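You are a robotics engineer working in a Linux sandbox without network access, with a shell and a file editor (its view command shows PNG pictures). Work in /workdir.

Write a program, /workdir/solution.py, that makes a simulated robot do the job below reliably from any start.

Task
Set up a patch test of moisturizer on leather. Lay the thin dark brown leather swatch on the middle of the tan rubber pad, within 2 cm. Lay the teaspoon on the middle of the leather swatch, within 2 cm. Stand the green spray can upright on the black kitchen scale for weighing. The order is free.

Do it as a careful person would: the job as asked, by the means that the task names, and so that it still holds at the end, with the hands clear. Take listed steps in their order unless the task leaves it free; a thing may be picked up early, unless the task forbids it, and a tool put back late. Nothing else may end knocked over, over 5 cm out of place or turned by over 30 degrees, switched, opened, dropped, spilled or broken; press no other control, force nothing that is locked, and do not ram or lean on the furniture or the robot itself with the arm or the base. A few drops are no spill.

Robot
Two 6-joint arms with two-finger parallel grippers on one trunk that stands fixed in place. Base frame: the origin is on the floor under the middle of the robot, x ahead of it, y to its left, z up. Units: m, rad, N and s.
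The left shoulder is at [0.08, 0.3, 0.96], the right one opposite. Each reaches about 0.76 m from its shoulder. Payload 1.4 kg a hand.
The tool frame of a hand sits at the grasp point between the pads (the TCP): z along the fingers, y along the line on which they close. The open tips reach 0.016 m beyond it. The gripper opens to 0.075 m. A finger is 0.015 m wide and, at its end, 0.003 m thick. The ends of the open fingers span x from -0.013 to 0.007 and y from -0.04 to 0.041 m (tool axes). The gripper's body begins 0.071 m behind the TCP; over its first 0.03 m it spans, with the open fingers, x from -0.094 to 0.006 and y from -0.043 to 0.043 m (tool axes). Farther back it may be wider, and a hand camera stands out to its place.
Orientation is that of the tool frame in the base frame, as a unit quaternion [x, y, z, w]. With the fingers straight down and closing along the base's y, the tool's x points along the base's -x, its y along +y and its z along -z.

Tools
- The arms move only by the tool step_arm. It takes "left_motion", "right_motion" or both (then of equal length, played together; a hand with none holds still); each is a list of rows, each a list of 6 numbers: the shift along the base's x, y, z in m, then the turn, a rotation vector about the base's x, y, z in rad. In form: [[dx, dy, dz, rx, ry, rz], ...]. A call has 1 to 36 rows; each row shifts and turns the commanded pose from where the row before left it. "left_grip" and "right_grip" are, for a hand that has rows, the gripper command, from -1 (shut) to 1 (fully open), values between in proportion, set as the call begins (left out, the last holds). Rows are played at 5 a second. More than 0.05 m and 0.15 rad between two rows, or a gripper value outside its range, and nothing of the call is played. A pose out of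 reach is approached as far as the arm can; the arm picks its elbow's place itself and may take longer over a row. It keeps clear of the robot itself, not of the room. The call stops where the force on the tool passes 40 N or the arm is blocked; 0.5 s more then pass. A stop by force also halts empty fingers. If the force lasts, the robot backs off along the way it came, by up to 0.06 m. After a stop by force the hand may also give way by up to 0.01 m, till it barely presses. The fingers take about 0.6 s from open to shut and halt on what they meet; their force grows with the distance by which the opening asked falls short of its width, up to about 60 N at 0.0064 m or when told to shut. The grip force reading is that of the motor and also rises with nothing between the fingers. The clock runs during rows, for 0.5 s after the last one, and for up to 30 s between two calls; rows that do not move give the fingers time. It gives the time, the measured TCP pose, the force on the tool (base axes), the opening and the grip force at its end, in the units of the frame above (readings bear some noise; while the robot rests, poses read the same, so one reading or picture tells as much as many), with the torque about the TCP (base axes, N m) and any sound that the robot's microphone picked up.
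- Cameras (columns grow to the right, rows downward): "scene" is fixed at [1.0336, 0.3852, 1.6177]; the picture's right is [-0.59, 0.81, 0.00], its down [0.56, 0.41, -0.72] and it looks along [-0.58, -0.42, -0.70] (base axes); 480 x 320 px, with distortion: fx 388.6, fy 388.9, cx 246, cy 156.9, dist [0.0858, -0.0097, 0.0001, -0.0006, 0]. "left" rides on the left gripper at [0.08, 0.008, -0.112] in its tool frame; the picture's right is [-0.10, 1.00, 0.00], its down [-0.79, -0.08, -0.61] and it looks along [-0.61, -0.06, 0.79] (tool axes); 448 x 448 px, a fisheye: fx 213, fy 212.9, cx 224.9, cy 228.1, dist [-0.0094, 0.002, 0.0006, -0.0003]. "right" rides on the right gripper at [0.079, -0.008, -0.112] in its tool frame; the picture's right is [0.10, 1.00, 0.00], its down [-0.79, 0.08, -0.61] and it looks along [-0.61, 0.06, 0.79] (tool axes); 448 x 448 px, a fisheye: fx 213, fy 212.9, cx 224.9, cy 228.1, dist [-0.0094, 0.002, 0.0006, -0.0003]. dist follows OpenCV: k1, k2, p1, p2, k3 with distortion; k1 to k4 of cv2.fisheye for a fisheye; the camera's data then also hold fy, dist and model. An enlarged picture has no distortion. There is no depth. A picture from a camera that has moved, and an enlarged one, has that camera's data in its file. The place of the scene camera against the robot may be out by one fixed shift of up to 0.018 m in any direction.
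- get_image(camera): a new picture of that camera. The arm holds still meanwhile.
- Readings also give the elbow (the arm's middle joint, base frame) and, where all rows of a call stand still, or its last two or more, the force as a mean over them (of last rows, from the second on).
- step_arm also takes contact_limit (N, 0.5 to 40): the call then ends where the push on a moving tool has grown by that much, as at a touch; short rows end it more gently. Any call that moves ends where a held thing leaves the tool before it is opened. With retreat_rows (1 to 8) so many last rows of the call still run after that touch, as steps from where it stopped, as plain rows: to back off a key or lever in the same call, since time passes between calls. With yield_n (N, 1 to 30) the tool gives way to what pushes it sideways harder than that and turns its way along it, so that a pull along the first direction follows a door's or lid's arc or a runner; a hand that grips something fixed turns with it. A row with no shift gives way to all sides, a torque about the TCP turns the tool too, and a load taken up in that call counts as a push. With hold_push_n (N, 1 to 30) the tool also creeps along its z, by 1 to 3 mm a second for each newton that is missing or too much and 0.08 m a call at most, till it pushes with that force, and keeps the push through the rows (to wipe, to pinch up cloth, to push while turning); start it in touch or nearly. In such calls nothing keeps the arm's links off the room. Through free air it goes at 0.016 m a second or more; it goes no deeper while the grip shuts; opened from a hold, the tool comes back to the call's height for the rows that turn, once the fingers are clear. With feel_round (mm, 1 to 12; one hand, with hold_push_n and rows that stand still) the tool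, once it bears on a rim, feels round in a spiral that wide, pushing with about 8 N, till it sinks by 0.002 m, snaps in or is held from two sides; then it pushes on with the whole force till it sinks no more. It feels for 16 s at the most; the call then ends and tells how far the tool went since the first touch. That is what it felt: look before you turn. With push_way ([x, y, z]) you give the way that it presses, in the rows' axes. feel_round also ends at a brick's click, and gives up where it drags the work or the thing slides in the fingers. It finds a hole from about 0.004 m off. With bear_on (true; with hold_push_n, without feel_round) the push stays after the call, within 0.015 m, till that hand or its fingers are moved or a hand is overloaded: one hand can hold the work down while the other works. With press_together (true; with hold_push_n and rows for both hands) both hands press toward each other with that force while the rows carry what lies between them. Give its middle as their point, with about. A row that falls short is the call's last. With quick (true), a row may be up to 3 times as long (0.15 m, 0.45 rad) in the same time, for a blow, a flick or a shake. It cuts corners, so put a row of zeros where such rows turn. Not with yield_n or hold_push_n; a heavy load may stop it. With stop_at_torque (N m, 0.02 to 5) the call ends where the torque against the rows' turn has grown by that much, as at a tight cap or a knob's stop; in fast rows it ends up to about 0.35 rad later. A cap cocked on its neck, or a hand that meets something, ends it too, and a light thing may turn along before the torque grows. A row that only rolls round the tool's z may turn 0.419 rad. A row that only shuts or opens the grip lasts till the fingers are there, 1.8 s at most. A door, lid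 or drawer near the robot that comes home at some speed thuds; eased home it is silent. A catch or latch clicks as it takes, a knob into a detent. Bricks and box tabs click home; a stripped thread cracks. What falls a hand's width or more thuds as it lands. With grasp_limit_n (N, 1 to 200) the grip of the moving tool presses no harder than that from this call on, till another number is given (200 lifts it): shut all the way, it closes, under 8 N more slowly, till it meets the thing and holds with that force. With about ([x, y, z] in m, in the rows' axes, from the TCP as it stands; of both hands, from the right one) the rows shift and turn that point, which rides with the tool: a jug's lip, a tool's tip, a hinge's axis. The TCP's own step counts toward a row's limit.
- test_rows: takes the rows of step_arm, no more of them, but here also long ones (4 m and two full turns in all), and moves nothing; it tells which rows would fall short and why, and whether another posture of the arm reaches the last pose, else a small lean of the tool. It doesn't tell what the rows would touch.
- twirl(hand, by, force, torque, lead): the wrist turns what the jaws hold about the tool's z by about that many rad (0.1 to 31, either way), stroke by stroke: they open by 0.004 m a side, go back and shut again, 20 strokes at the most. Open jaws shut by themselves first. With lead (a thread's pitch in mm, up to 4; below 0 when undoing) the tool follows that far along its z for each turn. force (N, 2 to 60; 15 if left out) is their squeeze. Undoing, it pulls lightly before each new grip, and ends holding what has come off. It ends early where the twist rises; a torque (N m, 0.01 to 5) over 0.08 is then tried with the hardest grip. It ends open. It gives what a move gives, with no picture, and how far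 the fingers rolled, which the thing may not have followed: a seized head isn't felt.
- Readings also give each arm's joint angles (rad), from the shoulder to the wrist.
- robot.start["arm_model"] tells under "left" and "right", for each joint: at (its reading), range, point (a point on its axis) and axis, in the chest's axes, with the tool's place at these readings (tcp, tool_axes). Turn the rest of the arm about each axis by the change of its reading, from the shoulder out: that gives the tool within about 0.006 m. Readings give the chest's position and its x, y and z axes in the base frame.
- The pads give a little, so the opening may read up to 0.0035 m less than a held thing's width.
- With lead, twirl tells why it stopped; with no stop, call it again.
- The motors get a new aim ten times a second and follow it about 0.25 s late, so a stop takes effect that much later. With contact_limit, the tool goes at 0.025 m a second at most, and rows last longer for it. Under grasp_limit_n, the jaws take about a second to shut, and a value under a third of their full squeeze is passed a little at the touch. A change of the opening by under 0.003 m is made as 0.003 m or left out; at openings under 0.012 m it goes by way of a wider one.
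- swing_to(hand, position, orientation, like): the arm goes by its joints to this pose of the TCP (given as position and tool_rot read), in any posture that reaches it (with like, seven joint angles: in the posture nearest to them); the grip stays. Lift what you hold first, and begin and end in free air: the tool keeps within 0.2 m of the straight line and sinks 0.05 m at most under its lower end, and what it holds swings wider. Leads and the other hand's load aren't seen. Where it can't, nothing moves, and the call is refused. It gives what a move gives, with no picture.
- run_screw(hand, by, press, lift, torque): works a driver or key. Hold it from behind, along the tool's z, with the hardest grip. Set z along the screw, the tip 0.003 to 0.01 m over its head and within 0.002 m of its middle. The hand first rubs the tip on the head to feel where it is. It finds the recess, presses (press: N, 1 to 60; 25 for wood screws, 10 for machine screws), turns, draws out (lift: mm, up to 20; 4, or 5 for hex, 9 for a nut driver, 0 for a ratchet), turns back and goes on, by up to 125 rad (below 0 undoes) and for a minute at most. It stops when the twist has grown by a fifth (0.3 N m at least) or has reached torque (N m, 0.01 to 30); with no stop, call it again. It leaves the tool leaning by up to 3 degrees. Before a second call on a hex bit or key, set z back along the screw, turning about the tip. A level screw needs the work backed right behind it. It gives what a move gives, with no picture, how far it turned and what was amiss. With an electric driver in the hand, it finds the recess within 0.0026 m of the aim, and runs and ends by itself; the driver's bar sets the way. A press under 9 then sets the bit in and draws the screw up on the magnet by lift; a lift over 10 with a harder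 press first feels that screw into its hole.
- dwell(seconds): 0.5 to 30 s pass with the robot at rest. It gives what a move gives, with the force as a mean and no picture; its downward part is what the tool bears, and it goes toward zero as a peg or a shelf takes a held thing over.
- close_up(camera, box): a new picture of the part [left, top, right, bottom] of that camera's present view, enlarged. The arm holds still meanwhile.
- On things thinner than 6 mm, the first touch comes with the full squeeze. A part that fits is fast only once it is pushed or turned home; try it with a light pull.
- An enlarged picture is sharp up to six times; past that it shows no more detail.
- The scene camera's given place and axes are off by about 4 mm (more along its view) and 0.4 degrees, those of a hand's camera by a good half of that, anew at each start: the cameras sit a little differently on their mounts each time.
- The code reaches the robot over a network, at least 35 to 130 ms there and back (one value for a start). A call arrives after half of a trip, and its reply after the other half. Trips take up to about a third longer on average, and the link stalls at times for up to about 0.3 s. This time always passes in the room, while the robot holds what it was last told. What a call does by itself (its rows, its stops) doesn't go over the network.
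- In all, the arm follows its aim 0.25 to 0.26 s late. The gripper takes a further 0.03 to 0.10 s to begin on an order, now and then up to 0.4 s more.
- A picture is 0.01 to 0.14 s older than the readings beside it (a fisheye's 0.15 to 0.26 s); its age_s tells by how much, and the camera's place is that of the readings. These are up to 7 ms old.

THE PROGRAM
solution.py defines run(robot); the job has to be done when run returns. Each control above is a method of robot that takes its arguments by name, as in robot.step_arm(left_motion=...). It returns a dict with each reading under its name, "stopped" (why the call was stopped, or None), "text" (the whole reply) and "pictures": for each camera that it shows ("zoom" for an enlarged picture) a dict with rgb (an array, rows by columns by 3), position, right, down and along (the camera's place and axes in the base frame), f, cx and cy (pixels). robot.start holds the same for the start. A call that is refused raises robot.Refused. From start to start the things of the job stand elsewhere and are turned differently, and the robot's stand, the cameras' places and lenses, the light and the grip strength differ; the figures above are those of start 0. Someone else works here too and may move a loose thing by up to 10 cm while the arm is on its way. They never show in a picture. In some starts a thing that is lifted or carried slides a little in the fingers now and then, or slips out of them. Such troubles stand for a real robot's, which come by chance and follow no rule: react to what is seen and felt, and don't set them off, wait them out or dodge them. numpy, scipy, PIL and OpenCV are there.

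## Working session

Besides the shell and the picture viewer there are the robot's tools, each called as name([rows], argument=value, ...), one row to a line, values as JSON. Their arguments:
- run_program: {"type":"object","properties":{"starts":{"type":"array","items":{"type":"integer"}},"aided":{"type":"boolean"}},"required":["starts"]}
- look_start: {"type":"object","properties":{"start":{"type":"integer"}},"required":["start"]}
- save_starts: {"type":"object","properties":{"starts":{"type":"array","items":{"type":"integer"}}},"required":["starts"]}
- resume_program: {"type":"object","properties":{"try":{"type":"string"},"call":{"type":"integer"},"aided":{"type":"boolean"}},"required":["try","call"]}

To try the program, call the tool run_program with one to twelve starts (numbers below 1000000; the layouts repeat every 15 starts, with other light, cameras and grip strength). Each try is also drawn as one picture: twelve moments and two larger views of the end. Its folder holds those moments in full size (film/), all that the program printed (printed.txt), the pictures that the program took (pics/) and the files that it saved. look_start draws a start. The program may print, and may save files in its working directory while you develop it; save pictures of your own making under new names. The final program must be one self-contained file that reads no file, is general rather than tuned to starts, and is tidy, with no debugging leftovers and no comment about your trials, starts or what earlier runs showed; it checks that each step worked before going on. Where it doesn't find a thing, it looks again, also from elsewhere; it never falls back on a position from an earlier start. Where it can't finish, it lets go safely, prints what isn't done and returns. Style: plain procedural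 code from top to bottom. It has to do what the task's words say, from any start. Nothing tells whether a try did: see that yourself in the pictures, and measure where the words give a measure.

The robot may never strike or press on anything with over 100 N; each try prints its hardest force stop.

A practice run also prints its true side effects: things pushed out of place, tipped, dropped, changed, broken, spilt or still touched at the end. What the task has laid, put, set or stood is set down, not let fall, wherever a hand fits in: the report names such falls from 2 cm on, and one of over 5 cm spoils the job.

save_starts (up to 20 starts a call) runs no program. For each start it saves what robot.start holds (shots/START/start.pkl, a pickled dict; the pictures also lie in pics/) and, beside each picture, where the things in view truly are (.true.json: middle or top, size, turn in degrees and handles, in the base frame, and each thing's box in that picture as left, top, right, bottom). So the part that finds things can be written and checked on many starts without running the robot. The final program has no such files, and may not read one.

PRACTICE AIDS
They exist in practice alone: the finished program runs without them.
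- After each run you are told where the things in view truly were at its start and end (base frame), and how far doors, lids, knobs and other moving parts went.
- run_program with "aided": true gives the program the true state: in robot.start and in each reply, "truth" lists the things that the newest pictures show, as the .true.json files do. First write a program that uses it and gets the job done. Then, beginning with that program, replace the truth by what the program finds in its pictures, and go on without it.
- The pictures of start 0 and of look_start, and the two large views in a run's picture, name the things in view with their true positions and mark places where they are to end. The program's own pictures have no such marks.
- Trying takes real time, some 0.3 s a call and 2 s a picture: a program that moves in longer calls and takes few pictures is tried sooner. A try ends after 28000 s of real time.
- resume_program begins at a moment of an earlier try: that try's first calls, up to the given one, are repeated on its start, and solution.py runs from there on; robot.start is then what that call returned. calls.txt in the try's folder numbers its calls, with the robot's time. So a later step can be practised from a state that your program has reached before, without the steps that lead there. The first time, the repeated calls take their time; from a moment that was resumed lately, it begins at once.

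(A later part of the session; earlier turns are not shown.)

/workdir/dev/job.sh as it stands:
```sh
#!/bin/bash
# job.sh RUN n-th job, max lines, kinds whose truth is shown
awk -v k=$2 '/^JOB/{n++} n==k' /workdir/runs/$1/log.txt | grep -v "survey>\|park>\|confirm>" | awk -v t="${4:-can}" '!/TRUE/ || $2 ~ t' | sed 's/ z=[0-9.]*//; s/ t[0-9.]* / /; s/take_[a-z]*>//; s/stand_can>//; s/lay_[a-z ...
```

run_program(starts=[64,65,66,67,68,69,70,71,72,73,74,75], aided=true)

```text
start 64: the program ran to its end; ended at 143 s after 140 calls; force stops 0; side effects: none; picture: runs/021_start64/film.png
truly, at the start (base frame, m): dry leather swatch middle [0.46, -0.12, 1.01], turned -90.0 degrees; silicone swatch pad middle [0.429, 0.117, 0.92], turned -73.0 degrees; teaspoon middle [0.523, 0.321, 0.921], turned 0.0 degrees; aloe moisturizer spray middle [0.449, -0.313, 1.009], turned -124.0 degrees; kitchen scale pan top [0.68, -0.105, 0.932], turned 0.0 degrees; aloe spray collar middle [0.449, -0.313, 1.111], turned to 0.0 degrees (shut 0.0, open 35.0); aloe spray button middle [0.449, -0.313, 1.126], slid to -0.0 (shut 0.0, open 0.004); envelope middle [0.695, 0.335, 0.914], its own corners [[0.605, 0.43, 0.914], [0.687, 0.204, 0.917], [0.785, 0.24, 0.917], [0.703, 0.466, 0.914]], 100% lying open; cotton bud pot middle [0.46, -0.12, 0.961], turned -90.0 degrees
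truly, at the end (base frame, m): dry leather swatch middle [0.423, 0.111, 0.927], turned -76.0 degrees; silicone swatch pad middle [0.429, 0.117, 0.92], turned -73.0 degrees; teaspoon middle [0.424, 0.111, 0.935], turned -9.0 degrees; aloe moisturizer spray middle [0.689, -0.113, 1.027], turned -107.0 degrees; kitchen scale pan top [0.68, -0.105, 0.932], turned 0.0 degrees; cotton bud pot middle [0.46, -0.12, 0.962], turned -90.0 degrees; envelope middle [0.695, 0.335, 0.914], its own corners [[0.605, 0.43, 0.914], [0.687, 0.204, 0.917], [0.785, 0.24, 0.917], [0.703, 0.466, 0.914]], 100% lying open
truly, parts that move: aloe spray collar turns from 0 (shut) to 35 (open) degrees: 0 at the start, 0 to 0 on the way, 0 at the end; aloe spray button slides from 0 (shut) to 4 (open) mm: -0 at the start, -0 to -0 on the way, -0 at the end; kitchen scale tare button slides from 0 (shut) to 2 (open) mm: -0 at the start, -0 to -0 on the way, -0 at the end

start 65: the program ran to its end; ended at 149 s after 146 calls; force stops 0; side effects: none; picture: runs/021_start65/film.png
truly, at the start (base frame, m): dry leather swatch middle [0.46, -0.12, 1.01], turned -90.0 degrees; silicone swatch pad middle [0.384, 0.105, 0.92], turned -99.0 degrees; teaspoon middle [0.438, 0.38, 0.921], turned 0.0 degrees; aloe moisturizer spray middle [0.522, -0.343, 1.009], turned -174.0 degrees; kitchen scale pan top [0.646, -0.082, 0.932], turned 0.0 degrees; aloe spray collar middle [0.522, -0.343, 1.111], turned to 0.0 degrees (shut 0.0, open 35.0); aloe spray button middle [0.522, -0.343, 1.126], slid to -0.0 (shut 0.0, open 0.004); envelope middle [0.695, 0.335, 0.914], its own corners [[0.605, 0.43, 0.914], [0.687, 0.204, 0.917], [0.785, 0.24, 0.917], [0.703, 0.466,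 0.914]], 100% lying open; cotton bud pot middle [0.46, -0.12, 0.961], turned -90.0 degrees
truly, at the end (base frame, m): dry leather swatch middle [0.387, 0.106, 0.927], turned -103.0 degrees; silicone swatch pad middle [0.384, 0.105, 0.92], turned -99.0 degrees; teaspoon middle [0.39, 0.106, 0.935], turned -33.0 degrees; aloe moisturizer spray middle [0.654, -0.085, 1.028], turned -134.0 degrees; kitchen scale pan top [0.646, -0.082, 0.932], turned 0.0 degrees; cotton bud pot middle [0.46, -0.12, 0.962], turned -90.0 degrees; envelope middle [0.695, 0.335, 0.914], its own corners [[0.605, 0.43, 0.914], [0.687, 0.204, 0.917], [0.785, 0.24, 0.917], [0.703, 0.466, 0.914]], 100% lying open; aloe spray collar middle [0.654, -0.085, 1.129], turned to 0.0 degrees (shut 0.0, open 35.0); aloe spray button middle [0.654, -0.085, 1.144], slid to -0.0 (shut 0.0, open 0.004)
truly, parts that move: aloe spray collar turns from 0 (shut) to 35 (open) degrees: 0 at the start, 0 to 0 on the way, 0 at the end; aloe spray button slides from 0 (shut) to 4 (open) mm: -0 at the start, -0 to -0 on the way, -0 at the end; kitchen scale tare button slides from 0 (shut) to 2 (open) mm: -0 at the start, -0 to -0 on the way, -0 at the end
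the left hand does not see the spoon where it should be

start 66: the program ran to its end; ended at 146 s after 124 calls; force stops 0; side effects: none; picture: runs/021_start66/film.png
truly, at the start (base frame, m): dry leather swatch middle [0.46, -0.12, 1.01], turned -90.0 degrees; silicone swatch pad middle [0.438, 0.092, 0.92], turned 22.0 degrees; teaspoon middle [0.449, 0.321, 0.921], turned 0.0 degrees; aloe moisturizer spray middle [0.462, -0.291, 1.009], turned 63.0 degrees; kitchen scale pan top [0.714, -0.082, 0.932], turned 0.0 degrees; aloe spray collar middle [0.462, -0.291, 1.111], turned to 0.0 degrees (shut 0.0, open 35.0); aloe spray button middle [0.462, -0.291, 1.126], slid to -0.0 (shut 0.0, open 0.004); cotton bud pot middle [0.46, -0.12, 0.961], turned -90.0 degrees
truly, at the end (base frame, m): dry leather swatch middle [0.437, 0.091, 0.927], turned -71.0 degrees; silicone swatch pad middle [0.438, 0.092, 0.92], turned 22.0 degrees; teaspoon middle [0.436, 0.09, 0.935], turned -9.0 degrees; aloe moisturizer spray middle [0.719, -0.095, 1.027], turned 79.0 degrees; kitchen scale pan top [0.714, -0.082, 0.932], turned 0.0 degrees; cotton bud pot middle [0.46, -0.12, 0.962], turned -90.0 degrees; envelope middle [0.695, 0.335, 0.914], its own corners [[0.605, 0.43, 0.914], [0.687, 0.204, 0.917], [0.785, 0.24, 0.917], [0.703, 0.466, 0.914]], 100% lying open
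truly, parts that move: aloe spray collar turns from 0 (shut) to 35 (open) degrees: 0 at the start, 0 to 0 on the way, 0 at the end; aloe spray button slides from 0 (shut) to 4 (open) mm: -0 at the start, -0 to -0 on the way, -0 at the end; kitchen scale tare button slides from 0 (shut) to 2 (open) mm: -0 at the start, -0 to -0 on the way, -0 at the end

start 67: the program ran to its end; ended at 159 s after 164 calls; force stops 0; side effects: none; picture: runs/021_start67/film.png
truly, at the start (base frame, m): dry leather swatch middle [0.61, -0.27, 1.01], turned -90.0 degrees; silicone swatch pad middle [0.549, -0.07, 0.92], turned 80.0 degrees; teaspoon middle [0.561, 0.15, 0.921], turned 0.0 degrees; aloe moisturizer spray middle [0.612, -0.43, 1.009], turned 142.0 degrees; kitchen scale pan top [0.83, -0.186, 0.932], turned 0.0 degrees; cotton bud pot middle [0.61, -0.27, 0.961], turned -90.0 degrees; aloe spray collar middle [0.612, -0.43, 1.111], turned to 0.0 degrees (shut 0.0, open 35.0); aloe spray button middle [0.612, -0.43, 1.126], slid to -0.0 (shut 0.0, open 0.004); kitchen scale middle [0.83, -0.204, 0.923], turned 0.0 degrees
truly, at the end (base frame, m): dry leather swatch middle [0.549, -0.068, 0.927], turned -79.0 degrees; silicone swatch pad middle [0.549, -0.07, 0.92], turned 80.0 degrees; teaspoon middle [0.552, -0.078, 0.935], turned -27.0 degrees; aloe moisturizer spray middle [0.804, -0.194, 1.027], turned 157.0 degrees; kitchen scale pan top [0.83, -0.186, 0.932], turned 0.0 degrees; cotton bud pot middle [0.61, -0.27, 0.962], turned -90.0 degrees
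truly, parts that move: aloe spray collar turns from 0 (shut) to 35 (open) degrees: 0 at the start, 0 to 0 on the way, 0 at the end; aloe spray button slides from 0 (shut) to 4 (open) mm: -0 at the start, -0 to -0 on the way, -0 at the end; kitchen scale tare button slides from 0 (shut) to 2 (open) mm: -0 at the start, -0 to -0 on the way, -0 at the end
the left hand does not see the spoon where it should be

start 68: the program ran to its end; ended at 154 s after 139 calls; force stops 0; side effects: none; picture: runs/021_start68/film.png
truly, at the start (base frame, m): dry leather swatch middle [0.61, -0.17, 1.01], turned -90.0 degrees; silicone swatch pad middle [0.558, 0.035, 0.92], turned 111.0 degrees; teaspoon middle [0.609, 0.298, 0.921], turned 0.0 degrees; aloe moisturizer spray middle [0.57, -0.382, 1.009], turned 98.0 degrees; kitchen scale pan top [0.83, -0.163, 0.932], turned 0.0 degrees; cotton bud pot middle [0.61, -0.17, 0.961], turned -90.0 degrees; aloe spray collar middle [0.57, -0.382, 1.111], turned to 0.0 degrees (shut 0.0, open 35.0); aloe spray button middle [0.57, -0.382, 1.126], slid to -0.0 (shut 0.0, open 0.004); envelope middle [0.845, 0.285, 0.914], its own corners [[0.755, 0.38, 0.914], [0.837, 0.154, 0.917], [0.935, 0.19, 0.917], [0.853, 0.416, 0.914]], 100% lying open
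truly, at the end (base frame, m): dry leather swatch middle [0.554, 0.034, 0.927], turned -64.0 degrees; silicone swatch pad middle [0.558, 0.035, 0.92], turned 111.0 degrees; teaspoon middle [0.559, 0.027, 0.935], turned -9.0 degrees; aloe moisturizer spray middle [0.803, -0.203, 1.027], turned 121.0 degrees; kitchen scale pan top [0.83, -0.163, 0.932], turned 0.0 degrees; cotton bud pot middle [0.61, -0.17, 0.962], turned -90.0 degrees
truly, parts that move: aloe spray collar turns from 0 (shut) to 35 (open) degrees: 0 at the start, 0 to 0 on the way, 0 at the end; aloe spray button slides from 0 (shut) to 4 (open) mm: -0 at the start, -0 to -0 on the way, -0 at the end; kitchen scale tare button slides from 0 (shut) to 2 (open) mm: -0 at the start, -0 to -0 on the way, -0 at the end

start 69: the program ran to its end; ended at 162 s after 136 calls; force stops 0; side effects: none; picture: runs/021_start69/film.png
truly, at the start (base frame, m): dry leather swatch middle [0.51, -0.07, 1.01], turned -90.0 degrees; silicone swatch pad middle [0.512, 0.235, 0.92], turned -67.0 degrees; teaspoon middle [0.44, 0.449, 0.921], turned 0.0 degrees; aloe moisturizer spray middle [0.569, -0.302, 1.009], turned -76.0 degrees; kitchen scale pan top [0.73, 0.011, 0.932], turned 0.0 degrees; aloe spray collar middle [0.569, -0.302, 1.111], turned to 0.0 degrees (shut 0.0, open 35.0); aloe spray button middle [0.569, -0.302, 1.126], slid to -0.0 (shut 0.0, open 0.004); cotton bud pot middle [0.51, -0.07, 0.961], turned -90.0 degrees
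truly, at the end (base frame, m): dry leather swatch middle [0.514, 0.235, 0.927], turned -66.0 degrees; silicone swatch pad middle [0.512, 0.235, 0.92], turned -67.0 degrees; teaspoon middle [0.515, 0.235, 0.935], turned -1.0 degrees; aloe moisturizer spray middle [0.716, -0.009, 1.027], turned -38.0 degrees; kitchen scale pan top [0.73, 0.011, 0.932], turned 0.0 degrees; cotton bud pot middle [0.51, -0.07, 0.962], turned -90.0 degrees
truly, parts that move: aloe spray collar turns from 0 (shut) to 35 (open) degrees: 0 at the start, 0 to 0 on the way, 0 at the end; aloe spray button slides from 0 (shut) to 4 (open) mm: -0 at the start, -0 to -0 on the way, -0 at the end; kitchen scale tare button slides from 0 (shut) to 2 (open) mm: -0 at the start, -0 to -0 on the way, -0 at the end

start 70: the program ran to its end; ended at 187 s after 167 calls; force stops 0; side effects: none; picture: runs/021_start70/film.png
truly, at the start (base frame, m): dry leather swatch middle [0.61, -0.07, 1.01], turned -90.0 degrees; silicone swatch pad middle [0.528, 0.122, 0.92], turned 93.0 degrees; teaspoon middle [0.522, 0.234, 0.921], turned 0.0 degrees; aloe moisturizer spray middle [0.688, -0.257, 1.009], turned 15.0 degrees; kitchen scale pan top [0.764, -0.032, 0.932], turned 0.0 degrees; cotton bud pot middle [0.61, -0.07, 0.961], turned -90.0 degrees; aloe spray collar middle [0.688, -0.257, 1.111], turned to 0.0 degrees (shut 0.0, open 35.0); aloe spray button middle [0.688, -0.257, 1.126], slid to -0.0 (shut 0.0, open 0.004); kitchen scale middle [0.764, -0.05, 0.923], turned 0.0 degrees
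truly, at the end (base frame, m): dry leather swatch middle [0.535, 0.131, 0.927], turned -92.0 degrees; silicone swatch pad middle [0.528, 0.122, 0.92], turned 93.0 degrees; teaspoon middle [0.534, 0.134, 0.935], turned -19.0 degrees; aloe moisturizer spray middle [0.747, -0.071, 1.027], turned 46.0 degrees; kitchen scale pan top [0.764, -0.032, 0.932], turned 0.0 degrees; cotton bud pot middle [0.61, -0.07, 0.962], turned -90.0 degrees
truly, parts that move: aloe spray collar turns from 0 (shut) to 35 (open) degrees: 0 at the start, 0 to 0 on the way, 0 at the end; aloe spray button slides from 0 (shut) to 4 (open) mm: -0 at the start, -0 to -0 on the way, -0 at the end; kitchen scale tare button slides from 0 (shut) to 2 (open) mm: -0 at the start, -0 to -0 on the way, -0 at the end

start 71: the program ran to its end; ended at 364 s after 384 calls; force stops 0; side effects: none; picture: runs/021_start71/film.png
truly, at the start (base frame, m): dry leather swatch middle [0.61, -0.17, 1.01], turned -90.0 degrees; silicone swatch pad middle [0.552, 0.13, 0.92], turned 92.0 degrees; teaspoon middle [0.526, 0.309, 0.921], turned 0.0 degrees; aloe moisturizer spray middle [0.559, -0.279, 1.009], turned 1.0 degrees; kitchen scale pan top [0.796, -0.132, 0.932], turned 0.0 degrees; cotton bud pot middle [0.61, -0.17, 0.961], turned -90.0 degrees; aloe spray collar middle [0.559, -0.279, 1.111], turned to 0.0 degrees (shut 0.0, open 35.0); aloe spray button middle [0.559, -0.279, 1.126], slid to -0.0 (shut 0.0, open 0.004); envelope middle [0.845, 0.285, 0.914], its own corners [[0.755, 0.38, 0.914], [0.837, 0.154, 0.917], [0.935, 0.19, 0.917], [0.853, 0.416, 0.914]], 100% lying open
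truly, at the end (base frame, m): dry leather swatch middle [0.552, 0.13, 0.927], turned -77.0 degrees; silicone swatch pad middle [0.552, 0.13, 0.92], turned 92.0 degrees; teaspoon middle [0.55, 0.125, 0.935], turned -31.0 degrees; aloe moisturizer spray middle [0.789, -0.164, 1.027], turned 31.0 degrees; kitchen scale pan top [0.796, -0.132, 0.932], turned 0.0 degrees; cotton bud pot middle [0.61, -0.17, 0.962], turned -90.0 degrees
truly, parts that move: aloe spray collar turns from 0 (shut) to 35 (open) degrees: 0 at the start, 0 to 0 on the way, 0 at the end; aloe spray button slides from 0 (shut) to 4 (open) mm: -0 at the start, -0 to -0 on the way, -0 at the end; kitchen scale tare button slides from 0 (shut) to 2 (open) mm: -0 at the start, -0 to -0 on the way, -0 at the end
the spoon has slipped out of the left hand
no way to lay the spoon on the swatch
no way to take the spoon to the swatch
no way to take the spoon to the swatch
no way to take the spoon to the swatch
no way to take the spoon to the swatch
no way to take the spoon to the swatch
no way to take the spoon to the swatch
no way to take the spoon to the swatch
no way to take the spoon to the swatch
Not done: the spoon on the swatch

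start 72: the program ran to its end; ended at 146 s after 125 calls; force stops 0; side effects: none; picture: runs/021_start72/film.png
truly, at the start (base frame, m): dry leather swatch middle [0.61, -0.07, 1.01], turned -90.0 degrees; silicone swatch pad middle [0.54, 0.207, 0.92], turned 152.0 degrees; teaspoon middle [0.588, 0.42, 0.921], turned 0.0 degrees; aloe moisturizer spray middle [0.646, -0.329, 1.009], turned 152.0 degrees; kitchen scale pan top [0.761, -0.032, 0.932], turned 0.0 degrees; cotton bud pot middle [0.61, -0.07, 0.961], turned -90.0 degrees; aloe spray collar middle [0.646, -0.329, 1.111], turned to 0.0 degrees (shut 0.0, open 35.0); aloe spray button middle [0.646, -0.329, 1.126], slid to -0.0 (shut 0.0, open 0.004); kitchen scale middle [0.761, -0.05, 0.923], turned 0.0 degrees
truly, at the end (base frame, m): dry leather swatch middle [0.539, 0.208, 0.927], turned -57.0 degrees; silicone swatch pad middle [0.54, 0.207, 0.92], turned 152.0 degrees; teaspoon middle [0.546, 0.206, 0.935], turned 10.0 degrees; aloe moisturizer spray middle [0.742, -0.071, 1.027], turned -164.0 degrees; kitchen scale pan top [0.761, -0.032, 0.932], turned 0.0 degrees; cotton bud pot middle [0.61, -0.07, 0.962], turned -90.0 degrees
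truly, parts that move: aloe spray collar turns from 0 (shut) to 35 (open) degrees: 0 at the start, 0 to 0 on the way, 0 at the end; aloe spray button slides from 0 (shut) to 4 (open) mm: -0 at the start, -0 to -0 on the way, -0 at the end; kitchen scale tare button slides from 0 (shut) to 2 (open) mm: -0 at the start, -0 to -0 on the way, -0 at the end

start 73: the program ran to its end; ended at 226 s after 199 calls; force stops 0; side effects: none; picture: runs/021_start73/film.png
truly, at the start (base frame, m): dry leather swatch middle [0.46, -0.07, 1.01], turned -90.0 degrees; silicone swatch pad middle [0.455, 0.137, 0.92], turned 102.0 degrees; teaspoon middle [0.459, 0.371, 0.921], turned 0.0 degrees; aloe moisturizer spray middle [0.41, -0.192, 1.009], turned -149.0 degrees; kitchen scale pan top [0.68, -0.065, 0.932], turned 0.0 degrees; aloe spray collar middle [0.41, -0.192, 1.111], turned to 0.0 degrees (shut 0.0, open 35.0); aloe spray button middle [0.41, -0.192, 1.126], slid to -0.0 (shut 0.0, open 0.004); cotton bud pot middle [0.46, -0.07, 0.961], turned -90.0 degrees; envelope middle [0.695, 0.385, 0.914], its own corners [[0.605, 0.48, 0.914], [0.687, 0.254, 0.917], [0.785, 0.29, 0.917], [0.703, 0.516, 0.914]], 100% lying open
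truly, at the end (base frame, m): dry leather swatch middle [0.451, 0.132, 0.927], turned -63.0 degrees; silicone swatch pad middle [0.455, 0.137, 0.92], turned 102.0 degrees; teaspoon middle [0.449, 0.13, 0.935], turned -3.0 degrees; aloe moisturizer spray middle [0.685, -0.063, 1.027], turned -137.0 degrees; kitchen scale pan top [0.68, -0.065, 0.932], turned 0.0 degrees; cotton bud pot middle [0.46, -0.07, 0.962], turned -90.0 degrees; envelope middle [0.695, 0.385, 0.914], its own corners [[0.605, 0.48, 0.914], [0.687, 0.254, 0.917], [0.785, 0.29, 0.917], [0.703, 0.516, 0.914]], 100% lying open
truly, parts that move: aloe spray collar turns from 0 (shut) to 35 (open) degrees: 0 at the start, 0 to 0 on the way, 0 at the end; aloe spray button slides from 0 (shut) to 4 (open) mm: -0 at the start, -0 to -0 on the way, -0 at the end; kitchen scale tare button slides from 0 (shut) to 2 (open) mm: -0 at the start, -0 to -0 on the way, -0 at the end
the spoon has slipped out of the left hand
the spoon has slipped out of the left hand

start 74: the program ran to its end; ended at 166 s after 149 calls; force stops 0; side effects: none; picture: runs/021_start74/film.png
truly, at the start (base frame, m): dry leather swatch middle [0.46, -0.22, 1.01], turned -90.0 degrees; silicone swatch pad middle [0.466, -0.006, 0.92], turned 126.0 degrees; teaspoon middle [0.483, 0.19, 0.921], turned 0.0 degrees; aloe moisturizer spray middle [0.444, -0.46, 1.009], turned 70.0 degrees; kitchen scale pan top [0.68, -0.231, 0.932], turned 0.0 degrees; aloe spray collar middle [0.444, -0.46, 1.111], turned to 0.0 degrees (shut 0.0, open 35.0); aloe spray button middle [0.444, -0.46, 1.126], slid to -0.0 (shut 0.0, open 0.004); cotton bud pot middle [0.46, -0.22, 0.961], turned -90.0 degrees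; envelope middle [0.695, 0.235, 0.914], its own corners [[0.605, 0.33, 0.914], [0.687, 0.104, 0.917], [0.785, 0.14, 0.917], [0.703, 0.366, 0.914]], 100% lying open
truly, at the end (base frame, m): dry leather swatch middle [0.464, -0.01, 0.927], turned -69.0 degrees; silicone swatch pad middle [0.466, -0.006, 0.92], turned 126.0 degrees; teaspoon middle [0.461, -0.01, 0.935], turned -10.0 degrees; aloe moisturizer spray middle [0.686, -0.241, 1.027], turned 110.0 degrees; kitchen scale pan top [0.68, -0.231, 0.932], turned 0.0 degrees; cotton bud pot middle [0.46, -0.22, 0.962], turned -90.0 degrees; aloe spray collar middle [0.686, -0.241, 1.129], turned to 0.0 degrees (shut 0.0, open 35.0); aloe spray button middle [0.686, -0.241, 1.144], slid to -0.0 (shut 0.0, open 0.004); kitchen scale middle [0.68, -0.249, 0.923], turned 0.0 degrees; envelope middle [0.695, 0.235, 0.914], its own corners [[0.605, 0.33, 0.914], [0.687, 0.104, 0.917], [0.785, 0.14, 0.917], [0.703, 0.366, 0.914]], 100% lying open
truly, parts that move: aloe spray collar turns from 0 (shut) to 35 (open) degrees: 0 at the start, 0 to 0 on the way, 0 at the end; aloe spray button slides from 0 (shut) to 4 (open) mm: -0 at the start, -0 to -0 on the way, -0 at the end; kitchen scale tare button slides from 0 (shut) to 2 (open) mm: -0 at the start, -0 to -0 on the way, -0 at the end
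the can has slid down in the fingers

start 75: the program ran to its end; ended at 225 s after 200 calls; force stops 0; side effects: none; picture: runs/021_start75/film.png
truly, at the start (base frame, m): dry leather swatch middle [0.61, -0.07, 1.01], turned -90.0 degrees; silicone swatch pad middle [0.522, 0.104, 0.92], turned 172.0 degrees; teaspoon middle [0.616, 0.264, 0.921], turned 0.0 degrees; aloe moisturizer spray middle [0.666, -0.235, 1.009], turned 87.0 degrees; kitchen scale pan top [0.744, -0.032, 0.932], turned 0.0 degrees; cotton bud pot middle [0.61, -0.07, 0.961], turned -90.0 degrees; aloe spray collar middle [0.666, -0.235, 1.111], turned to 0.0 degrees (shut 0.0, open 35.0); aloe spray button middle [0.666, -0.235, 1.126], slid to -0.0 (shut 0.0, open 0.004); kitchen scale middle [0.744, -0.05, 0.923], turned 0.0 degrees; kitchen scale tare button middle [0.799, -0.136, 0.933], slid to -0.0 (shut 0.0, open 0.002)
truly, at the end (base frame, m): dry leather swatch middle [0.524, 0.105, 0.927], turned -77.0 degrees; silicone swatch pad middle [0.522, 0.104, 0.92], turned 172.0 degrees; teaspoon middle [0.524, 0.106, 0.935], turned -10.0 degrees; aloe moisturizer spray middle [0.734, -0.054, 1.027], turned 132.0 degrees; kitchen scale pan top [0.744, -0.032, 0.932], turned 0.0 degrees; cotton bud pot middle [0.61, -0.07, 0.962], turned -90.0 degrees
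truly, parts that move: aloe spray collar turns from 0 (shut) to 35 (open) degrees: 0 at the start, 0 to 0 on the way, 0 at the end; aloe spray button slides from 0 (shut) to 4 (open) mm: -0 at the start, -0 to -0 on the way, -0 at the end; kitchen scale tare button slides from 0 (shut) to 2 (open) mm: -0 at the start, -0 to -0 on the way, -0 at the end
the can has slid down in the fingers
the left hand does not see the spoon where it should be
the spoon has slipped out of the left hand
```

```bash
cd /workdir && grep -n "JOB\|PRINT" runs/021_start71/log.txt | cut -c1-200 | head -14; dev/job.sh 021_start71 4 70 "spoon" 160
```

```text
28:JOB swatch {'pad': '[552 146 914]', 'scale': '[797 -139 914]', 'swatch': '[610 -153 1009]', 'pot': '[610 -153 914]', 'can': '[561 -260 914]', 'spoon': '[526 326 914]'}
91:JOB can {'pad': '[552 146 914]', 'scale': '[796 -139 914]', 'swatch': '[552 147 926]', 'pot': '[610 -153 914]', 'can': '[561 -260 914]', 'spoon': '[526 326 914]'}
152:JOB spoon {'pad': '[552 146 914]', 'scale': '[796 -139 914]', 'swatch': '[552 146 926]', 'pot': '[610 -153 914]', 'can': '[791 -145 932]', 'spoon': '[526 326 914]'}
186:PRINT the spoon has slipped out of the left hand
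196:JOB spoon {'pad': '[552 146 914]', 'scale': '[796 -139 914]', 'swatch': '[552 147 926]', 'pot': '[610 -153 914]', 'can': '[791 -144 932]', 'spoon': '[510 332 914]'}
232:PRINT no way to lay the spoon on the swatch
400:JOB spoon {'pad': '[552 146 914]', 'scale': '[796 -139 914]', 'swatch': '[553 146 926]', 'pot': '[610 -153 914]', 'can': '[791 -145 932]', 'spoon': '[817 -46 932]'}
401:PRINT no way to take the spoon to the swatch
431:JOB spoon {'pad': '[551 146 914]', 'scale': '[797 -139 914]', 'swatch': '[552 146 926]', 'pot': '[610 -153 914]', 'can': '[791 -145 932]', 'spoon': '[1045 674 914]'}
432:PRINT no way to take the spoon to the swatch
460:JOB spoon {'pad': '[551 146 914]', 'scale': '[797 -139 914]', 'swatch': '[553 146 926]', 'pot': '[610 -153 914]', 'can': '[791 -145 932]', 'spoon': '[1044 673 914]'}
461:PRINT no way to take the spoon to the swatch
503:JOB spoon {'pad': '[551 146 914]', 'scale': '[797 -139 914]', 'swatch': '[552 146 926]', 'pot': '[610 -153 914]', 'can': '[791 -145 932]', 'spoon': '[1041 673 914]'}
504:PRINT no way to take the spoon to the swatch
JOB spoon {'pad': '[552 146 914]', 'scale': '[796 -139 914]', 'swatch': '[552 147 926]', 'pot': '[610 -153 914]', 'can': '[791 -144 932]', 'spoon': '[510 332 91
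c134 travel l n7 d=[183 -18 -99] p=[480 332 990] F=[-4.4, 0.8, -1.8] gap=0.0451/0.2 
c135 travel>move l n2 d=[7 -1 -2] p=[486 331 988] F=[-4.0, 0.7, -1.5] gap=0.0451/0.1 
  fit#85 hand locate_hand pad=0.96 scale=0.56 swatch=0.86 can=0.71 spoon=0.79 at [375 311 1055] d=[7 -18 -1] rot=[-0.1  1.5 -1.9]
  fit#86 hand locate_hand spoon=0.78 at [512 308 909] d=[-0 0 -0] rot=[-0.  -0.  -0.1]
c137 move l n8 d=[18 -22 -40] p=[503 332 956] F=[0.7, 0.5, 1.3] gap=0.0291/0.1 
c138 move l n2 d=[-4 -1 -4] p=[500 330 951] F=[-3.2, 0.6, 0.1] gap=0.0291/0.0 
  fit#87 hand locate_hand pad=0.93 scale=0.51 swatch=0.81 can=0.62 spoon=0.55 at [381 329 1020] d=[-2 -1 2] rot=[0.2 0.  0.2]
  fit#88 hand locate_hand spoon=0.54 at [508 332 915] d=[-0 0 -0] rot=[-0. -0.  0.]
c140 lower l n2 d=[-1 0 -4] p=[501 331 946] F=[0.8, 0.3, 1.1] gap=0.0291/0.0 
c141 lower l n2 d=[-1 0 -4] p=[500 331 942] F=[1.3, 0.3, 1.6] gap=0.0291/0.0 
c142 lower l n2 d=[-1 0 -4] p=[499 331 937] F=[1.8, 0.7, 0.9] gap=0.0291/0.0 
c143 lower l n2 d=[-0 0 -4] p=[499 331 933] F=[0.2, 0.3, 1.1] gap=0.0291/0.1 
c144 lower l n2 d=[0 0 -4] p=[500 331 932] F=[1.5, 0.3, 3.0] gap=0.0291/0.0 
c145 lower l n2 d=[0 0 -4] p=[500 331 931] F=[3.3, -0.7, 5.8] gap=0.0291/0.2 
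c146 lower l n2 d=[0 0 -4] p=[500 331 931] F=[2.3, 0.0, 6.6] gap=0.0288/0.0 
c147 take_spoon l n2 d=[0 0 8] p=[500 331 932] F=[-4.9, 0.1, 0.8] gap=0.0291/0.0 
  fit#89 hand locate_hand pad=0.89 scale=0.46 swatch=0.78 can=0.66 spoon=0.52 at [381 332 999] d=[-0 0 0] rot=[ 0. -0.  0.]
  fit#90 hand locate_hand spoon=0.48 at [509 332 914] d=[-0 0 -0] rot=[-0.  -0.   0.3]
c149 take_spoon l n2 d=[-0 4 0] p=[500 332 931] F=[-4.0, -0.9, 1.8] gap=0.0291/0.1 
  fit#91 hand locate_hand pad=0.88 scale=0.44 swatch=0.79 can=0.70 spoon=0.51 at [382 335 999] d=[0 2 0] rot=[ 0.1  0.  -0.1]
  fit#92 hand locate_hand spoon=0.49 at [509 334 914] d=[-0 0 -0] rot=[-0.  -0.   0.3]
c151 take_spoon l n2 d=[-0 4 0] p=[500 331 931] F=[-2.6, -1.1, 2.2] gap=0.0288/0.0 
  fit#93 hand locate_hand pad=0.91 scale=0.43 swatch=0.83 can=0.67 spoon=0.54 at [382 334 999] d=[0 1 0] rot=[ 0.2  0.  -0.3]
  fit#94 hand locate_hand spoon=0.53 at [510 332 914] d=[-0 0 -0] rot=[-0.  -0.   0.4]
c153 take_spoon l n2 d=[-0 4 0] p=[500 331 931] F=[-4.4, -2.7, 1.2] gap=0.0288/0.0 
  fit#95 hand locate_hand pad=0.91 scale=0.43 swatch=0.81 can=0.62 spoon=0.56 at [382 336 998] d=[0 1 0] rot=[ 0.2 -0.  -0.4]
  fit#96 hand locate_hand spoon=0.53 at [510 332 914] d=[-0 0 0] rot=[-0.  -0.   0.2]
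c155 take_spoon l n2 d=[-0 4 0] p=[500 332 931] F=[-1.0, -2.7, 2.7] gap=0.0288/0.0 
c156 grip l n7 d=[0 0 0] p=[501 344 930] F=[-2.33, -0.47, 1.21] gap=0.0022/24.8 
    TRUE spoon [0.511, 0.322, 0.924] -7.0 87 [0.903, 0.945]
c157 move l n4 d=[0 0 40] p=[497 344 962] F=[-2.8, 1.0, -2.7] gap=0.0022/24.7 
    TRUE spoon [0.508, 0.322, 0.956] -7.0 87 [0.936, 0.975]
c158 move l n2 d=[3 0 8] p=[500 344 969] F=[-2.9, -0.4, -1.9] gap=0.0022/24.8 
    TRUE spoon [0.511, 0.322, 0.963] -7.0 87 [0.943, 0.983]
  fit#97 hand see_load spoon=0.31 at [508 353 971] d=[7 8 2] rot=[ 0.2 -4.5 -4.8]
PRINT no way to lay the spoon on the swatch
c160 move l n3 d=[0 0 20] p=[500 345 992] F=[-8.0, -1.4, -3.9] gap=0.0022/24.9 
    TRUE spoon [0.511, 0.322, 0.986] -7.0 87 [0.965, 1.006]
  fit#98 zoom find>measure>fit_either_way pad=0.99 at [549 144 911] d=[-3 -3 -3] rot=[ 0.   0.  -0.1]
  fit#99 zoom find>measure>fit_either_way scale=0.84 at [795 -137 908] d=[-2 2 -6] rot=[ 0.   0.  -0.1]
  fit#100 zoom find>measure>fit_either_way swatch=0.91 at [549 142 920] d=[-4 -4 -6] rot=[0.  0.  0.5]
  fit#101 zoom find>measure>fit_either_way swatch=0.78 at [549 142 920] d=[0 -0 0] rot=[ 0.   0.  -0.1]
  fit#102 zoom find>measure>fit_either_way can=0.81 at [792 -142 934] d=[1 2 2] rot=[ 0.   0.  -0.4]
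  fit#103 hand see_load spoon=0.34 at [505 352 993] d=[5 8 1] rot=[ 1.3  0.7 -5.3]
c167 travel l n17 d=[45 -184 -13] p=[547 162 980] F=[-12.7, 5.0, -6.2] gap=0.0022/25.2 
    TRUE spoon [0.557, 0.139, 0.973] -17.0 86 [0.952, 0.993]
    TRUE spoon [0.557, 0.138, 0.973] -17.0 86 [0.952, 0.993]
  fit#104 hand locate_hand pad=0.97 scale=0.29 swatch=0.95 can=0.81 at [429 183 1044] d=[-1 -1 -3] rot=[-0.5 -0.5 -0.5]
  fit#105 hand locate_hand swatch=0.83 at [551 143 924] d=[-1 -1 -0] rot=[0.  0.  0.1]
  fit#106 hand see_load spoon=0.41 at [553 171 983] d=[5 5 1] rot=[-1.  -0.9  1. ]
c170 lower l n2 d=[-1 -2 -8] p=[548 165 968] F=[4.5, -0.4, 1.2] gap=0.0022/24.9 
    TRUE spoon [0.556, 0.138, 0.958] -17.0 86 [0.939, 0.977]
c171 lower l n2 d=[-3 -4 -4] p=[544 161 961] F=[7.7, -2.4, 1.4] gap=0.0022/24.8 
    TRUE spoon [0.553, 0.134, 0.95] -17.0 86 [0.931, 0.969]
c172 lower l n2 d=[-2 -2 -4] p=[543 158 958] F=[6.7, -2.3, 0.9] gap=0.0022/24.3 
    TRUE spoon [0.551, 0.131, 0.948] -17.0 86 [0.929, 0.967]
c173 lower l n2 d=[-1 -1 -4] p=[541 157 954] F=[7.4, -2.2, 1.8] gap=0.0022/24.6 
    TRUE spoon [0.55, 0.13, 0.943] -17.0 86 [0.925, 0.962]
c174 lower l n2 d=[-1 -1 -4] p=[540 157 950] F=[3.6, -0.8, 1.0] gap=0.0022/24.7 
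    TRUE spoon [0.549, 0.13, 0.94] -17.0 86 [0.921, 0.959]
c175 lower l n2 d=[0 -0 -4] p=[541 156 949] F=[5.6, -1.5, 1.1] gap=0.0022/24.7 
    TRUE spoon [0.55, 0.129, 0.939] -17.0 86 [0.919, 0.958]
c176 lower l n2 d=[-1 -0 -4] p=[542 156 948] F=[7.1, -2.4, 1.7] gap=0.0022/24.5 
    TRUE spoon [0.551, 0.129, 0.938] -17.0 86 [0.918, 0.959]
c177 lower l n2 d=[-1 0 -4] p=[542 155 948] F=[9.1, -2.8, 5.4] gap=0.0022/24.8 
    TRUE spoon [0.551, 0.129, 0.938] -17.0 86 [0.917, 0.959]
c178 let_go l n3 d=[0 0 0] p=[542 156 948] F=[-0.5, -0.02, -0.11] gap=0.0243/0.1 
    TRUE spoon [0.55, 0.125, 0.935] -31.0 5 [0.927, 0.943]
c179 let_go>withdraw>move l n8 d=[-27 3 79] p=[513 158 1019] F=[2.5, -1.2, 0.2] gap=0.0243/0.0 
```

```bash
cd /workdir && cat dev/fits.py; for s in 65 67 75; do echo == $s; grep -B7 -A1 "PRINT the left hand does not see" runs/021_start$s/log.txt | cut -c1-170; done
```

```text
import sys,glob,pickle
for f in ('parts/10_head.py','parts/20_vision.py'): exec(open('/workdir/'+f).read())
ims=[]; H=400
for a in sys.argv[1:]:
    run,ids=a.split(':'); F=pickle.load(open(f'/workdir/runs/{run}/fits.pkl','rb'))
    for i in ([n for n,f in enumerate(F) if f['view'].get('model') and f['spread'][0]>.01] if ids=='hand' else map(int,ids.split(','))):
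        f=F[i]; v=f['view']; im=v['rgb'][...,::-1].copy()
        for k,g in f['things'].items():
            for p,c in ((g,(0,0,255)),(join(f['change'],g),(0,255,0))):
                for u in project(v,outline(v,k,p,70)[0]): cv2.circle(im,(int(round(u[0])),int(round(u[1]))),0,c,-1)
        im=im[:H]; im=cv2.copyMakeBorder(im,0,H-im.shape[0],0,480-im.shape[1],0)
        cv2.putText(im,f"{run[-7:]} #{i} "+' '.join(f'{k[:4]} {q:.2f}' for k,q in f['shares'].items()),(4,14),0,.45,(0,255,255),1); ims.append(im)
c=min(3,len(ims))
while len(ims)%c: ims.append(ims[0]*0)
cv2.imwrite('/workdir/dev/m.png',np.vstack([np.hstack(ims[i:i+c]) for i in range(0,len(ims),c)]))
== 65
  fit#45 zoom find>measure>fit_either_way spoon=1.00 at [440 391 913] d=[-1 -0 -1] rot=[0.  0.  0.1]
JOB spoon {'pad': '[389 118 914]', 'scale': '[649 -86 914]', 'swatch': '[392 120 926]', 'pot': '[465 -104 914]', 'can': '[659 -69 932]', 'spoon': '[441 391 914]'}
c87 t93.2 take_spoon>travel l n5 d=[121 24 -87] p=[416 394 989] z=0.9967 F=[-1.4, 0.0, -1.0] gap=0.0451/0.0 
    TRUE spoon [0.488, 0.357, 0.921] -3.0 13 [0.911, 0.932]
c88 t94.1 take_spoon>travel>move l n2 d=[6 -3 0] p=[423 391 990] z=0.9971 F=[-4.1, -0.4, -2.1] gap=0.0451/0.2 
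  fit#46 hand take_spoon>locate_hand pad=0.65 scale=0.60 swatch=0.63 can=0.57 spoon=0.15 at [315 395 1042] d=[4 -4 -24] rot=[ 1.4 -3.4 -4.4]
  fit#47 hand take_spoon>locate_hand spoon=0.07 at [456 379 899] d=[2 -1 1] rot=[ 0.  -0.  -0.3]
PRINT the left hand does not see the spoon where it should be
c90 t96.0  l n3 d=[0 0 0] p=[425 392 990] z=0.9973 F=[-4.61, -0.08, -2.36] gap=0.0688/0.1 
== 67
  fit#71 zoom find>measure>fit_either_way spoon=0.80 at [567 141 912] d=[0 -2 -2] rot=[0. 0. 0.]
JOB spoon {'pad': '[553 -79 914]', 'scale': '[835 -216 914]', 'swatch': '[554 -77 926]', 'pot': '[614 -280 914]', 'can': '[809 -201 932]', 'spoon': '[566 143 914]'}
c106 t103.8 take_spoon>travel l n11 d=[230 -201 -105] p=[527 142 981] z=0.9819 F=[-4.0, 2.2, -1.8] gap=0.0451/0.0 
    TRUE spoon [0.58, 0.092, 0.921] 3.0 4 [0.913, 0.929]
    TRUE spoon [0.58, 0.092, 0.921] 3.0 3 [0.913, 0.929]
  fit#72 hand take_spoon>locate_hand pad=0.70 scale=0.44 swatch=0.72 can=0.89 spoon=0.00 at [382 159 1008] d=[-11 10 3] rot=[ 1.4 -0.1 -3.1]
  fit#73 hand take_spoon>locate_hand spoon=0.00 at [556 146 918] d=[1 0 1] rot=[-0. -0. -0.]
PRINT the left hand does not see the spoon where it should be
c108 t105.8  l n3 d=[0 0 0] p=[528 143 982] z=0.9822 F=[-3.08, 1.19, -1.01] gap=0.0688/0.1 
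== 75
  fit#56 zoom find>measure>fit_either_way spoon=1.00 at [614 270 904] d=[-3 -2 -10] rot=[ 0.  0. -0.]
JOB spoon {'pad': '[523 114 914]', 'scale': '[743 -42 914]', 'swatch': '[525 116 926]', 'pot': '[610 -59 914]', 'can': '[734 -43 932]', 'spoon': '[617 272 914]'}
c112 t135.5 take_spoon>travel l n11 d=[283 -91 -88] p=[582 275 985] z=0.9960 F=[-6.8, 0.6, -2.8] gap=0.045/0.0 
    TRUE spoon [0.575, 0.328, 0.921] -11.0 13 [0.911, 0.932]
    TRUE spoon [0.574, 0.33, 0.921] -11.0 13 [0.911, 0.932]
  fit#57 hand take_spoon>locate_hand pad=0.63 scale=0.43 swatch=0.67 can=0.80 spoon=0.00 at [454 283 1020] d=[-0 1 -12] rot=[ 0.8 -2.5 -0.9]
  fit#58 hand take_spoon>locate_hand spoon=0.00 at [622 273 909] d=[-0 0 0] rot=[ 0.  -0.  -0.1]
PRINT the left hand does not see the spoon where it should be
c114 t137.5  l n3 d=[0 0 0] p=[582 275 985] z=0.9960 F=[-6.09, 1.01, -2.51] gap=0.0691/0.1 
```

```bash
cd /workdir && sed -n 255,399p runs/021_start71/log.txt | grep -i "spoon" | grep -v TRUE | cut -c1-150 | head -50; sed -n 152,195p runs/021_start71/log.txt | cut -c1-150 | grep -v "TRUE \(pad\|can\|sc\|sw\|pot\)" | tail -28
```

```text
c174 t187.0 lay_spoon>lower l n2 d=[-1 -1 -4] p=[540 157 950] z=0.9461 F=[3.6, -0.8, 1.0] gap=0.0022/24.7 
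c175 t188.0 lay_spoon>lower l n2 d=[0 -0 -4] p=[541 156 949] z=0.9452 F=[5.6, -1.5, 1.1] gap=0.0022/24.7 
c176 t189.1 lay_spoon>lower l n2 d=[-1 -0 -4] p=[542 156 948] z=0.9443 F=[7.1, -2.4, 1.7] gap=0.0022/24.5 
c177 t190.1 lay_spoon>lower l n2 d=[-1 0 -4] p=[542 155 948] z=0.9438 F=[9.1, -2.8, 5.4] gap=0.0022/24.8 
c178 t192.3 lay_spoon>let_go l n3 d=[0 0 0] p=[542 156 948] z=0.9440 F=[-0.5, -0.02, -0.11] gap=0.0243/0.1 
  fit#112 zoom find>measure>fit_either_way spoon=0.22 at [550 138 934] d=[-4 -8 6] rot=[ 0.   0.  -5.9]
  fit#113 zoom find>measure>fit_either_way spoon=0.01 at [484 127 918] d=[2 -0 0] rot=[ 0.  0. -2.]
  fit#114 zoom find>measure>fit_either_way spoon=0.05 at [558 91 916] d=[0 -2 -2] rot=[0. 0. 4.]
  fit#115 zoom find>measure>fit_either_way spoon=0.12 at [654 156 915] d=[-4 1 -3] rot=[ 0.   0.  -0.6]
  fit#116 zoom find>measure>fit_either_way spoon=0.00 at [770 -45 921] d=[3 0 3] rot=[ 0.   0.  -2.4]
  fit#117 zoom find>measure>fit_either_way spoon=0.06 at [811 -186 914] d=[4 -4 -4] rot=[0.  0.  0.1]
  fit#118 zoom find>measure>fit_either_way spoon=0.01 at [820 -164 935] d=[3 -1 3] rot=[ 0.  0. -4.]
  fit#119 zoom find>measure>fit_either_way spoon=0.09 at [460 210 923] d=[-2 -5 5] rot=[ 0.   0.  -3.8]
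  fit#121 hand find>measure>fit_either_way spoon=0.10 at [563 159 928] d=[9 12 0] rot=[ 0.   0.  -3.7]
  fit#122 hand find>measure>fit_either_way spoon=0.09 at [922 -176 918] d=[-1 -1 0] rot=[ 0.   0.  -3.5]
  fit#123 hand find>measure>fit_either_way spoon=0.08 at [901 -160 925] d=[-0 1 -0] rot=[ 0.   0.  -1.4]
  fit#124 hand find>measure>fit_either_way spoon=0.00 at [787 191 918] d=[10 6 0] rot=[0.  0.  5.1]
  fit#125 hand find>measure>fit_either_way spoon=0.00 at [798 193 914] d=[-0 2 -0] rot=[0.  0.  2.6]
  fit#126 hand find>measure>fit_either_way spoon=0.41 at [805 -262 919] d=[10 -2 1] rot=[ 0.   0.  -0.3]
  fit#127 hand find>measure>fit_either_way spoon=0.36 at [793 -248 925] d=[2 -2 0] rot=[ 0.   0.  -0.7]
  fit#128 hand find>measure>fit_either_way spoon=0.45 at [687 -48 918] d=[2 -1 0] rot=[ 0.   0.  -2.2]
  fit#129 hand find>measure>fit_either_way spoon=0.49 at [875 -92 918] d=[2 1 0] rot=[0.  0.  0.8]
  fit#130 hand find>measure>fit_either_way spoon=0.44 at [837 -70 932] d=[-0 0 -0] rot=[0.  0.  1.1]
  fit#131 hand find>measure>fit_either_way spoon=0.06 at [976 -76 917] d=[-11 -14 -1] rot=[ 0.   0.  -0.7]
  fit#132 hand find>measure>fit_either_way spoon=0.09 at [985 -87 914] d=[-3 -6 -0] rot=[ 0.   0.  -1.4]
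  fit#134 hand find>measure>fit_either_way spoon=0.12 at [553 137 928] d=[-1 -10 0] rot=[ 0.   0.  -3.8]
  fit#135 hand find>measure>fit_either_way spoon=0.30 at [666 409 918] d=[6 2 0] rot=[0.  0.  2.1]
  fit#136 hand find>measure>fit_either_way spoon=0.29 at [681 415 914] d=[5 3 0] rot=[0.  0.  0.1]
  fit#137 hand find>measure>fit_either_way spoon=0.31 at [700 135 918] d=[2 -0 0] rot=[ 0.   0.  -2.1]
  fit#138 hand find>measure>fit_either_way spoon=0.11 at [717 446 918] d=[-3 1 -0] rot=[ 0.   0.  -0.9]
  fit#139 hand find>measure>fit_either_way spoon=0.13 at [749 88 918] d=[-1 0 -0] rot=[0.  0.  3.9]
  fit#140 hand find>measure>fit_either_way spoon=0.15 at [646 172 918] d=[6 -3 0] rot=[ 0.   0.  -2.2]
  fit#141 hand find>measure>fit_either_way spoon=0.11 at [979 633 918] d=[6 -7 0] rot=[0.  0.  5.4]
  fit#142 hand find>measure>fit_either_way spoon=0.14 at [996 643 914] d=[1 1 0] rot=[0.  0.  2.7]
  fit#144 hand find>measure>fit_either_way spoon=0.14 at [564 139 929] d=[9 -8 1] rot=[0.  0.  1.5]
  fit#145 hand find>measure>fit_either_way spoon=0.22 at [910 127 918] d=[0 -1 -0] rot=[ 0.   0.  -0.7]
  fit#146 hand find>measure>fit_either_way spoon=0.00 at [1044 554 918] d=[1 2 0] rot=[ 0.   0.  -5.7]
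  fit#147 hand find>measure>fit_either_way spoon=0.00 at [1062 561 914] d=[1 0 0] rot=[ 0.   0.  -3.8]
  fit#148 hand find>measure>fit_either_way spoon=0.01 at [972 81 918] d=[-0 -9 0] rot=[0.  0.  1.2]
  fit#149 hand find>measure>fit_either_way spoon=0.00 at [989 72 914] d=[1 -2 0] rot=[0.  0.  0.4]
  fit#150 hand find>measure>fit_either_way spoon=0.11 at [973 -55 918] d=[-2 -2 -0] rot=[0.  0.  0.6]
  fit#151 hand find>measure>fit_either_way spoon=0.11 at [987 -67 914] d=[-0 -2 0] rot=[0.  0.  0.9]
  fit#152 hand find>measure>fit_either_way spoon=0.26 at [811 -34 919] d=[-4 -12 1] rot=[0. 0. 2.]
  fit#153 hand find>measure>fit_either_way spoon=0.26 at [775 -4 932] d=[-1 -2 0] rot=[0.  0.  0.5]
  fit#154 hand find>measure>fit_either_way spoon=0.43 at [877 -83 918] d=[-5 -0 -0] rot=[ 0.   0.  -1.8]
  fit#155 hand find>measure>fit_either_way spoon=0.39 at [835 -46 932] d=[-1 -0 -0] rot=[ 0.   0.  -0.2]
  fit#157 hand find>measure>fit_either_way spoon=0.10 at [1038 560 918] d=[0 -2 -0] rot=[0.  0.  2.5]
  fit#158 hand find>measure>fit_either_way spoon=0.12 at [1054 561 914] d=[1 -2 -0] rot=[0.  0.  1.5]
  fit#159 hand find>measure>fit_either_way spoon=0.24 at [591 644 919] d=[6 6 1] rot=[0.  0.  0.8]
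  fit#160 hand find>measure>fit_either_way spoon=0.29 at [602 655 914] d=[4 5 0] rot=[0.  0.  0.5]
  fit#71 hand take_spoon>locate_hand pad=0.92 scale=0.45 swatch=0.82 can=0.84 spoon=0.57 at [390 331 990] d=[-0 -1 1] rot=[ 0.1 -0.  -0.1]
  fit#72 hand take_spoon>locate_hand spoon=0.53 at [526 325 914] d=[0 0 -1] rot=[-0.   0.   0.3]
c115 t128.3 take_spoon l n2 d=[-0 3 0] p=[514 329 932] z=0.9286 F=[0.3, -0.2, 1.3] gap=0.0282/0.0 
  fit#73 hand take_spoon>locate_hand pad=0.89 scale=0.47 swatch=0.82 can=0.84 spoon=0.59 at [391 337 989] d=[0 2 0] rot=[ 0.1 -0.1 -0.1]
  fit#74 hand take_spoon>locate_hand spoon=0.56 at [527 327 914] d=[1 0 -1] rot=[0.  0.  0.3]
c117 t129.9 take_spoon l n2 d=[-0 3 0] p=[513 327 932] z=0.9286 F=[0.6, -0.8, 2.0] gap=0.0282/0.1 
  fit#75 hand take_spoon>locate_hand pad=0.90 scale=0.41 swatch=0.81 can=0.77 spoon=0.58 at [388 336 990] d=[-1 1 1] rot=[ 0.  -0.  -0.3]
  fit#76 hand take_spoon>locate_hand spoon=0.55 at [526 326 914] d=[1 0 -1] rot=[-0.   0.   0.3]
c119 t131.6 take_spoon l n2 d=[-0 3 0] p=[513 327 932] z=0.9286 F=[0.9, -1.3, 1.1] gap=0.0282/0.0 
  fit#77 hand take_spoon>locate_hand pad=0.90 scale=0.49 swatch=0.81 can=0.77 spoon=0.62 at [389 337 990] d=[-1 1 1] rot=[ 0.1 -0.  -0.3]
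  fit#78 hand take_spoon>locate_hand spoon=0.57 at [526 326 914] d=[1 0 -1] rot=[0.  0.  0.3]
c121 t133.3 take_spoon l n2 d=[-0 3 0] p=[513 327 932] z=0.9287 F=[1.3, -1.7, 1.9] gap=0.0278/0.0 
c122 t136.3 take_spoon>grip l n7 d=[0 0 0] p=[513 334 932] z=0.9286 F=[-1.44, -0.5, 0.18] gap=0.0058/24.6 
    TRUE spoon [0.526, 0.312, 0.921] -3.0 7 [0.912, 0.931]
c123 t137.7 move l n4 d=[0 0 40] p=[511 334 962] z=0.9587 F=[-1.7, -0.1, -2.1] gap=0.0058/25.6 
    TRUE spoon [0.524, 0.312, 0.951] -3.0 7 [0.94, 0.961]
c124 t139.2 move l n2 d=[2 -0 10] p=[513 334 971] z=0.9676 F=[-0.3, 0.3, -0.8] gap=0.0/44.7 stopped in row 2 (left hand): the held thing left the tool
    TRUE spoon [0.511, 0.315, 0.921] 2.0 13 [0.911, 0.932]
PRINT the spoon has slipped out of the left hand
c125 t140.7  l n3 d=[0 0 0] p=[513 334 971] z=0.9676 F=[-0.06, -0.02, 0.1] gap=0.024/0.1 
c126 t142.9 withdraw>move l n8 d=[-32 1 76] p=[482 334 1040] z=1.0363 F=[-0.1, -0.3, -1.4] gap=0.024/0.1 
c127 t144.9 park>travel l n7 d=[-185 36 43] p=[304 348 1087] z=1.0871 F=[2.9, -0.8, 3.8] gap=0.024/0.1 
  fit#79 zoom find>measure>fit_either_way pad=0.98 at [549 143 910] d=[-3 -3 -4] rot=[0. 0. 0.]
  fit#80 zoom find>measure>fit_either_way scale=0.70 at [795 -146 908] d=[-2 -7 -6] rot=[0. 0. 0.]
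  fit#81 zoom find>measure>fit_either_way swatch=0.84 at [550 144 922] d=[-2 -3 -4] rot=[0. 0. 0.]
  fit#82 zoom find>measure>fit_either_way swatch=0.76 at [550 144 923] d=[0 -0 0] rot=[ 0.   0.  -0.1]
  fit#83 zoom find>measure>fit_either_way can=0.81 at [792 -142 934] d=[1 3 2] rot=[ 0.   0.  -0.6]
  fit#84 zoom find>measure>fit_either_way spoon=0.91 at [516 336 923] d=[-10 10 9] rot=[0.  0.  3.2]
```

```bash
cd /workdir && python3 dev/fits.py 021_start71:112,121,96,97,129,130
```

```text
(no output)
```

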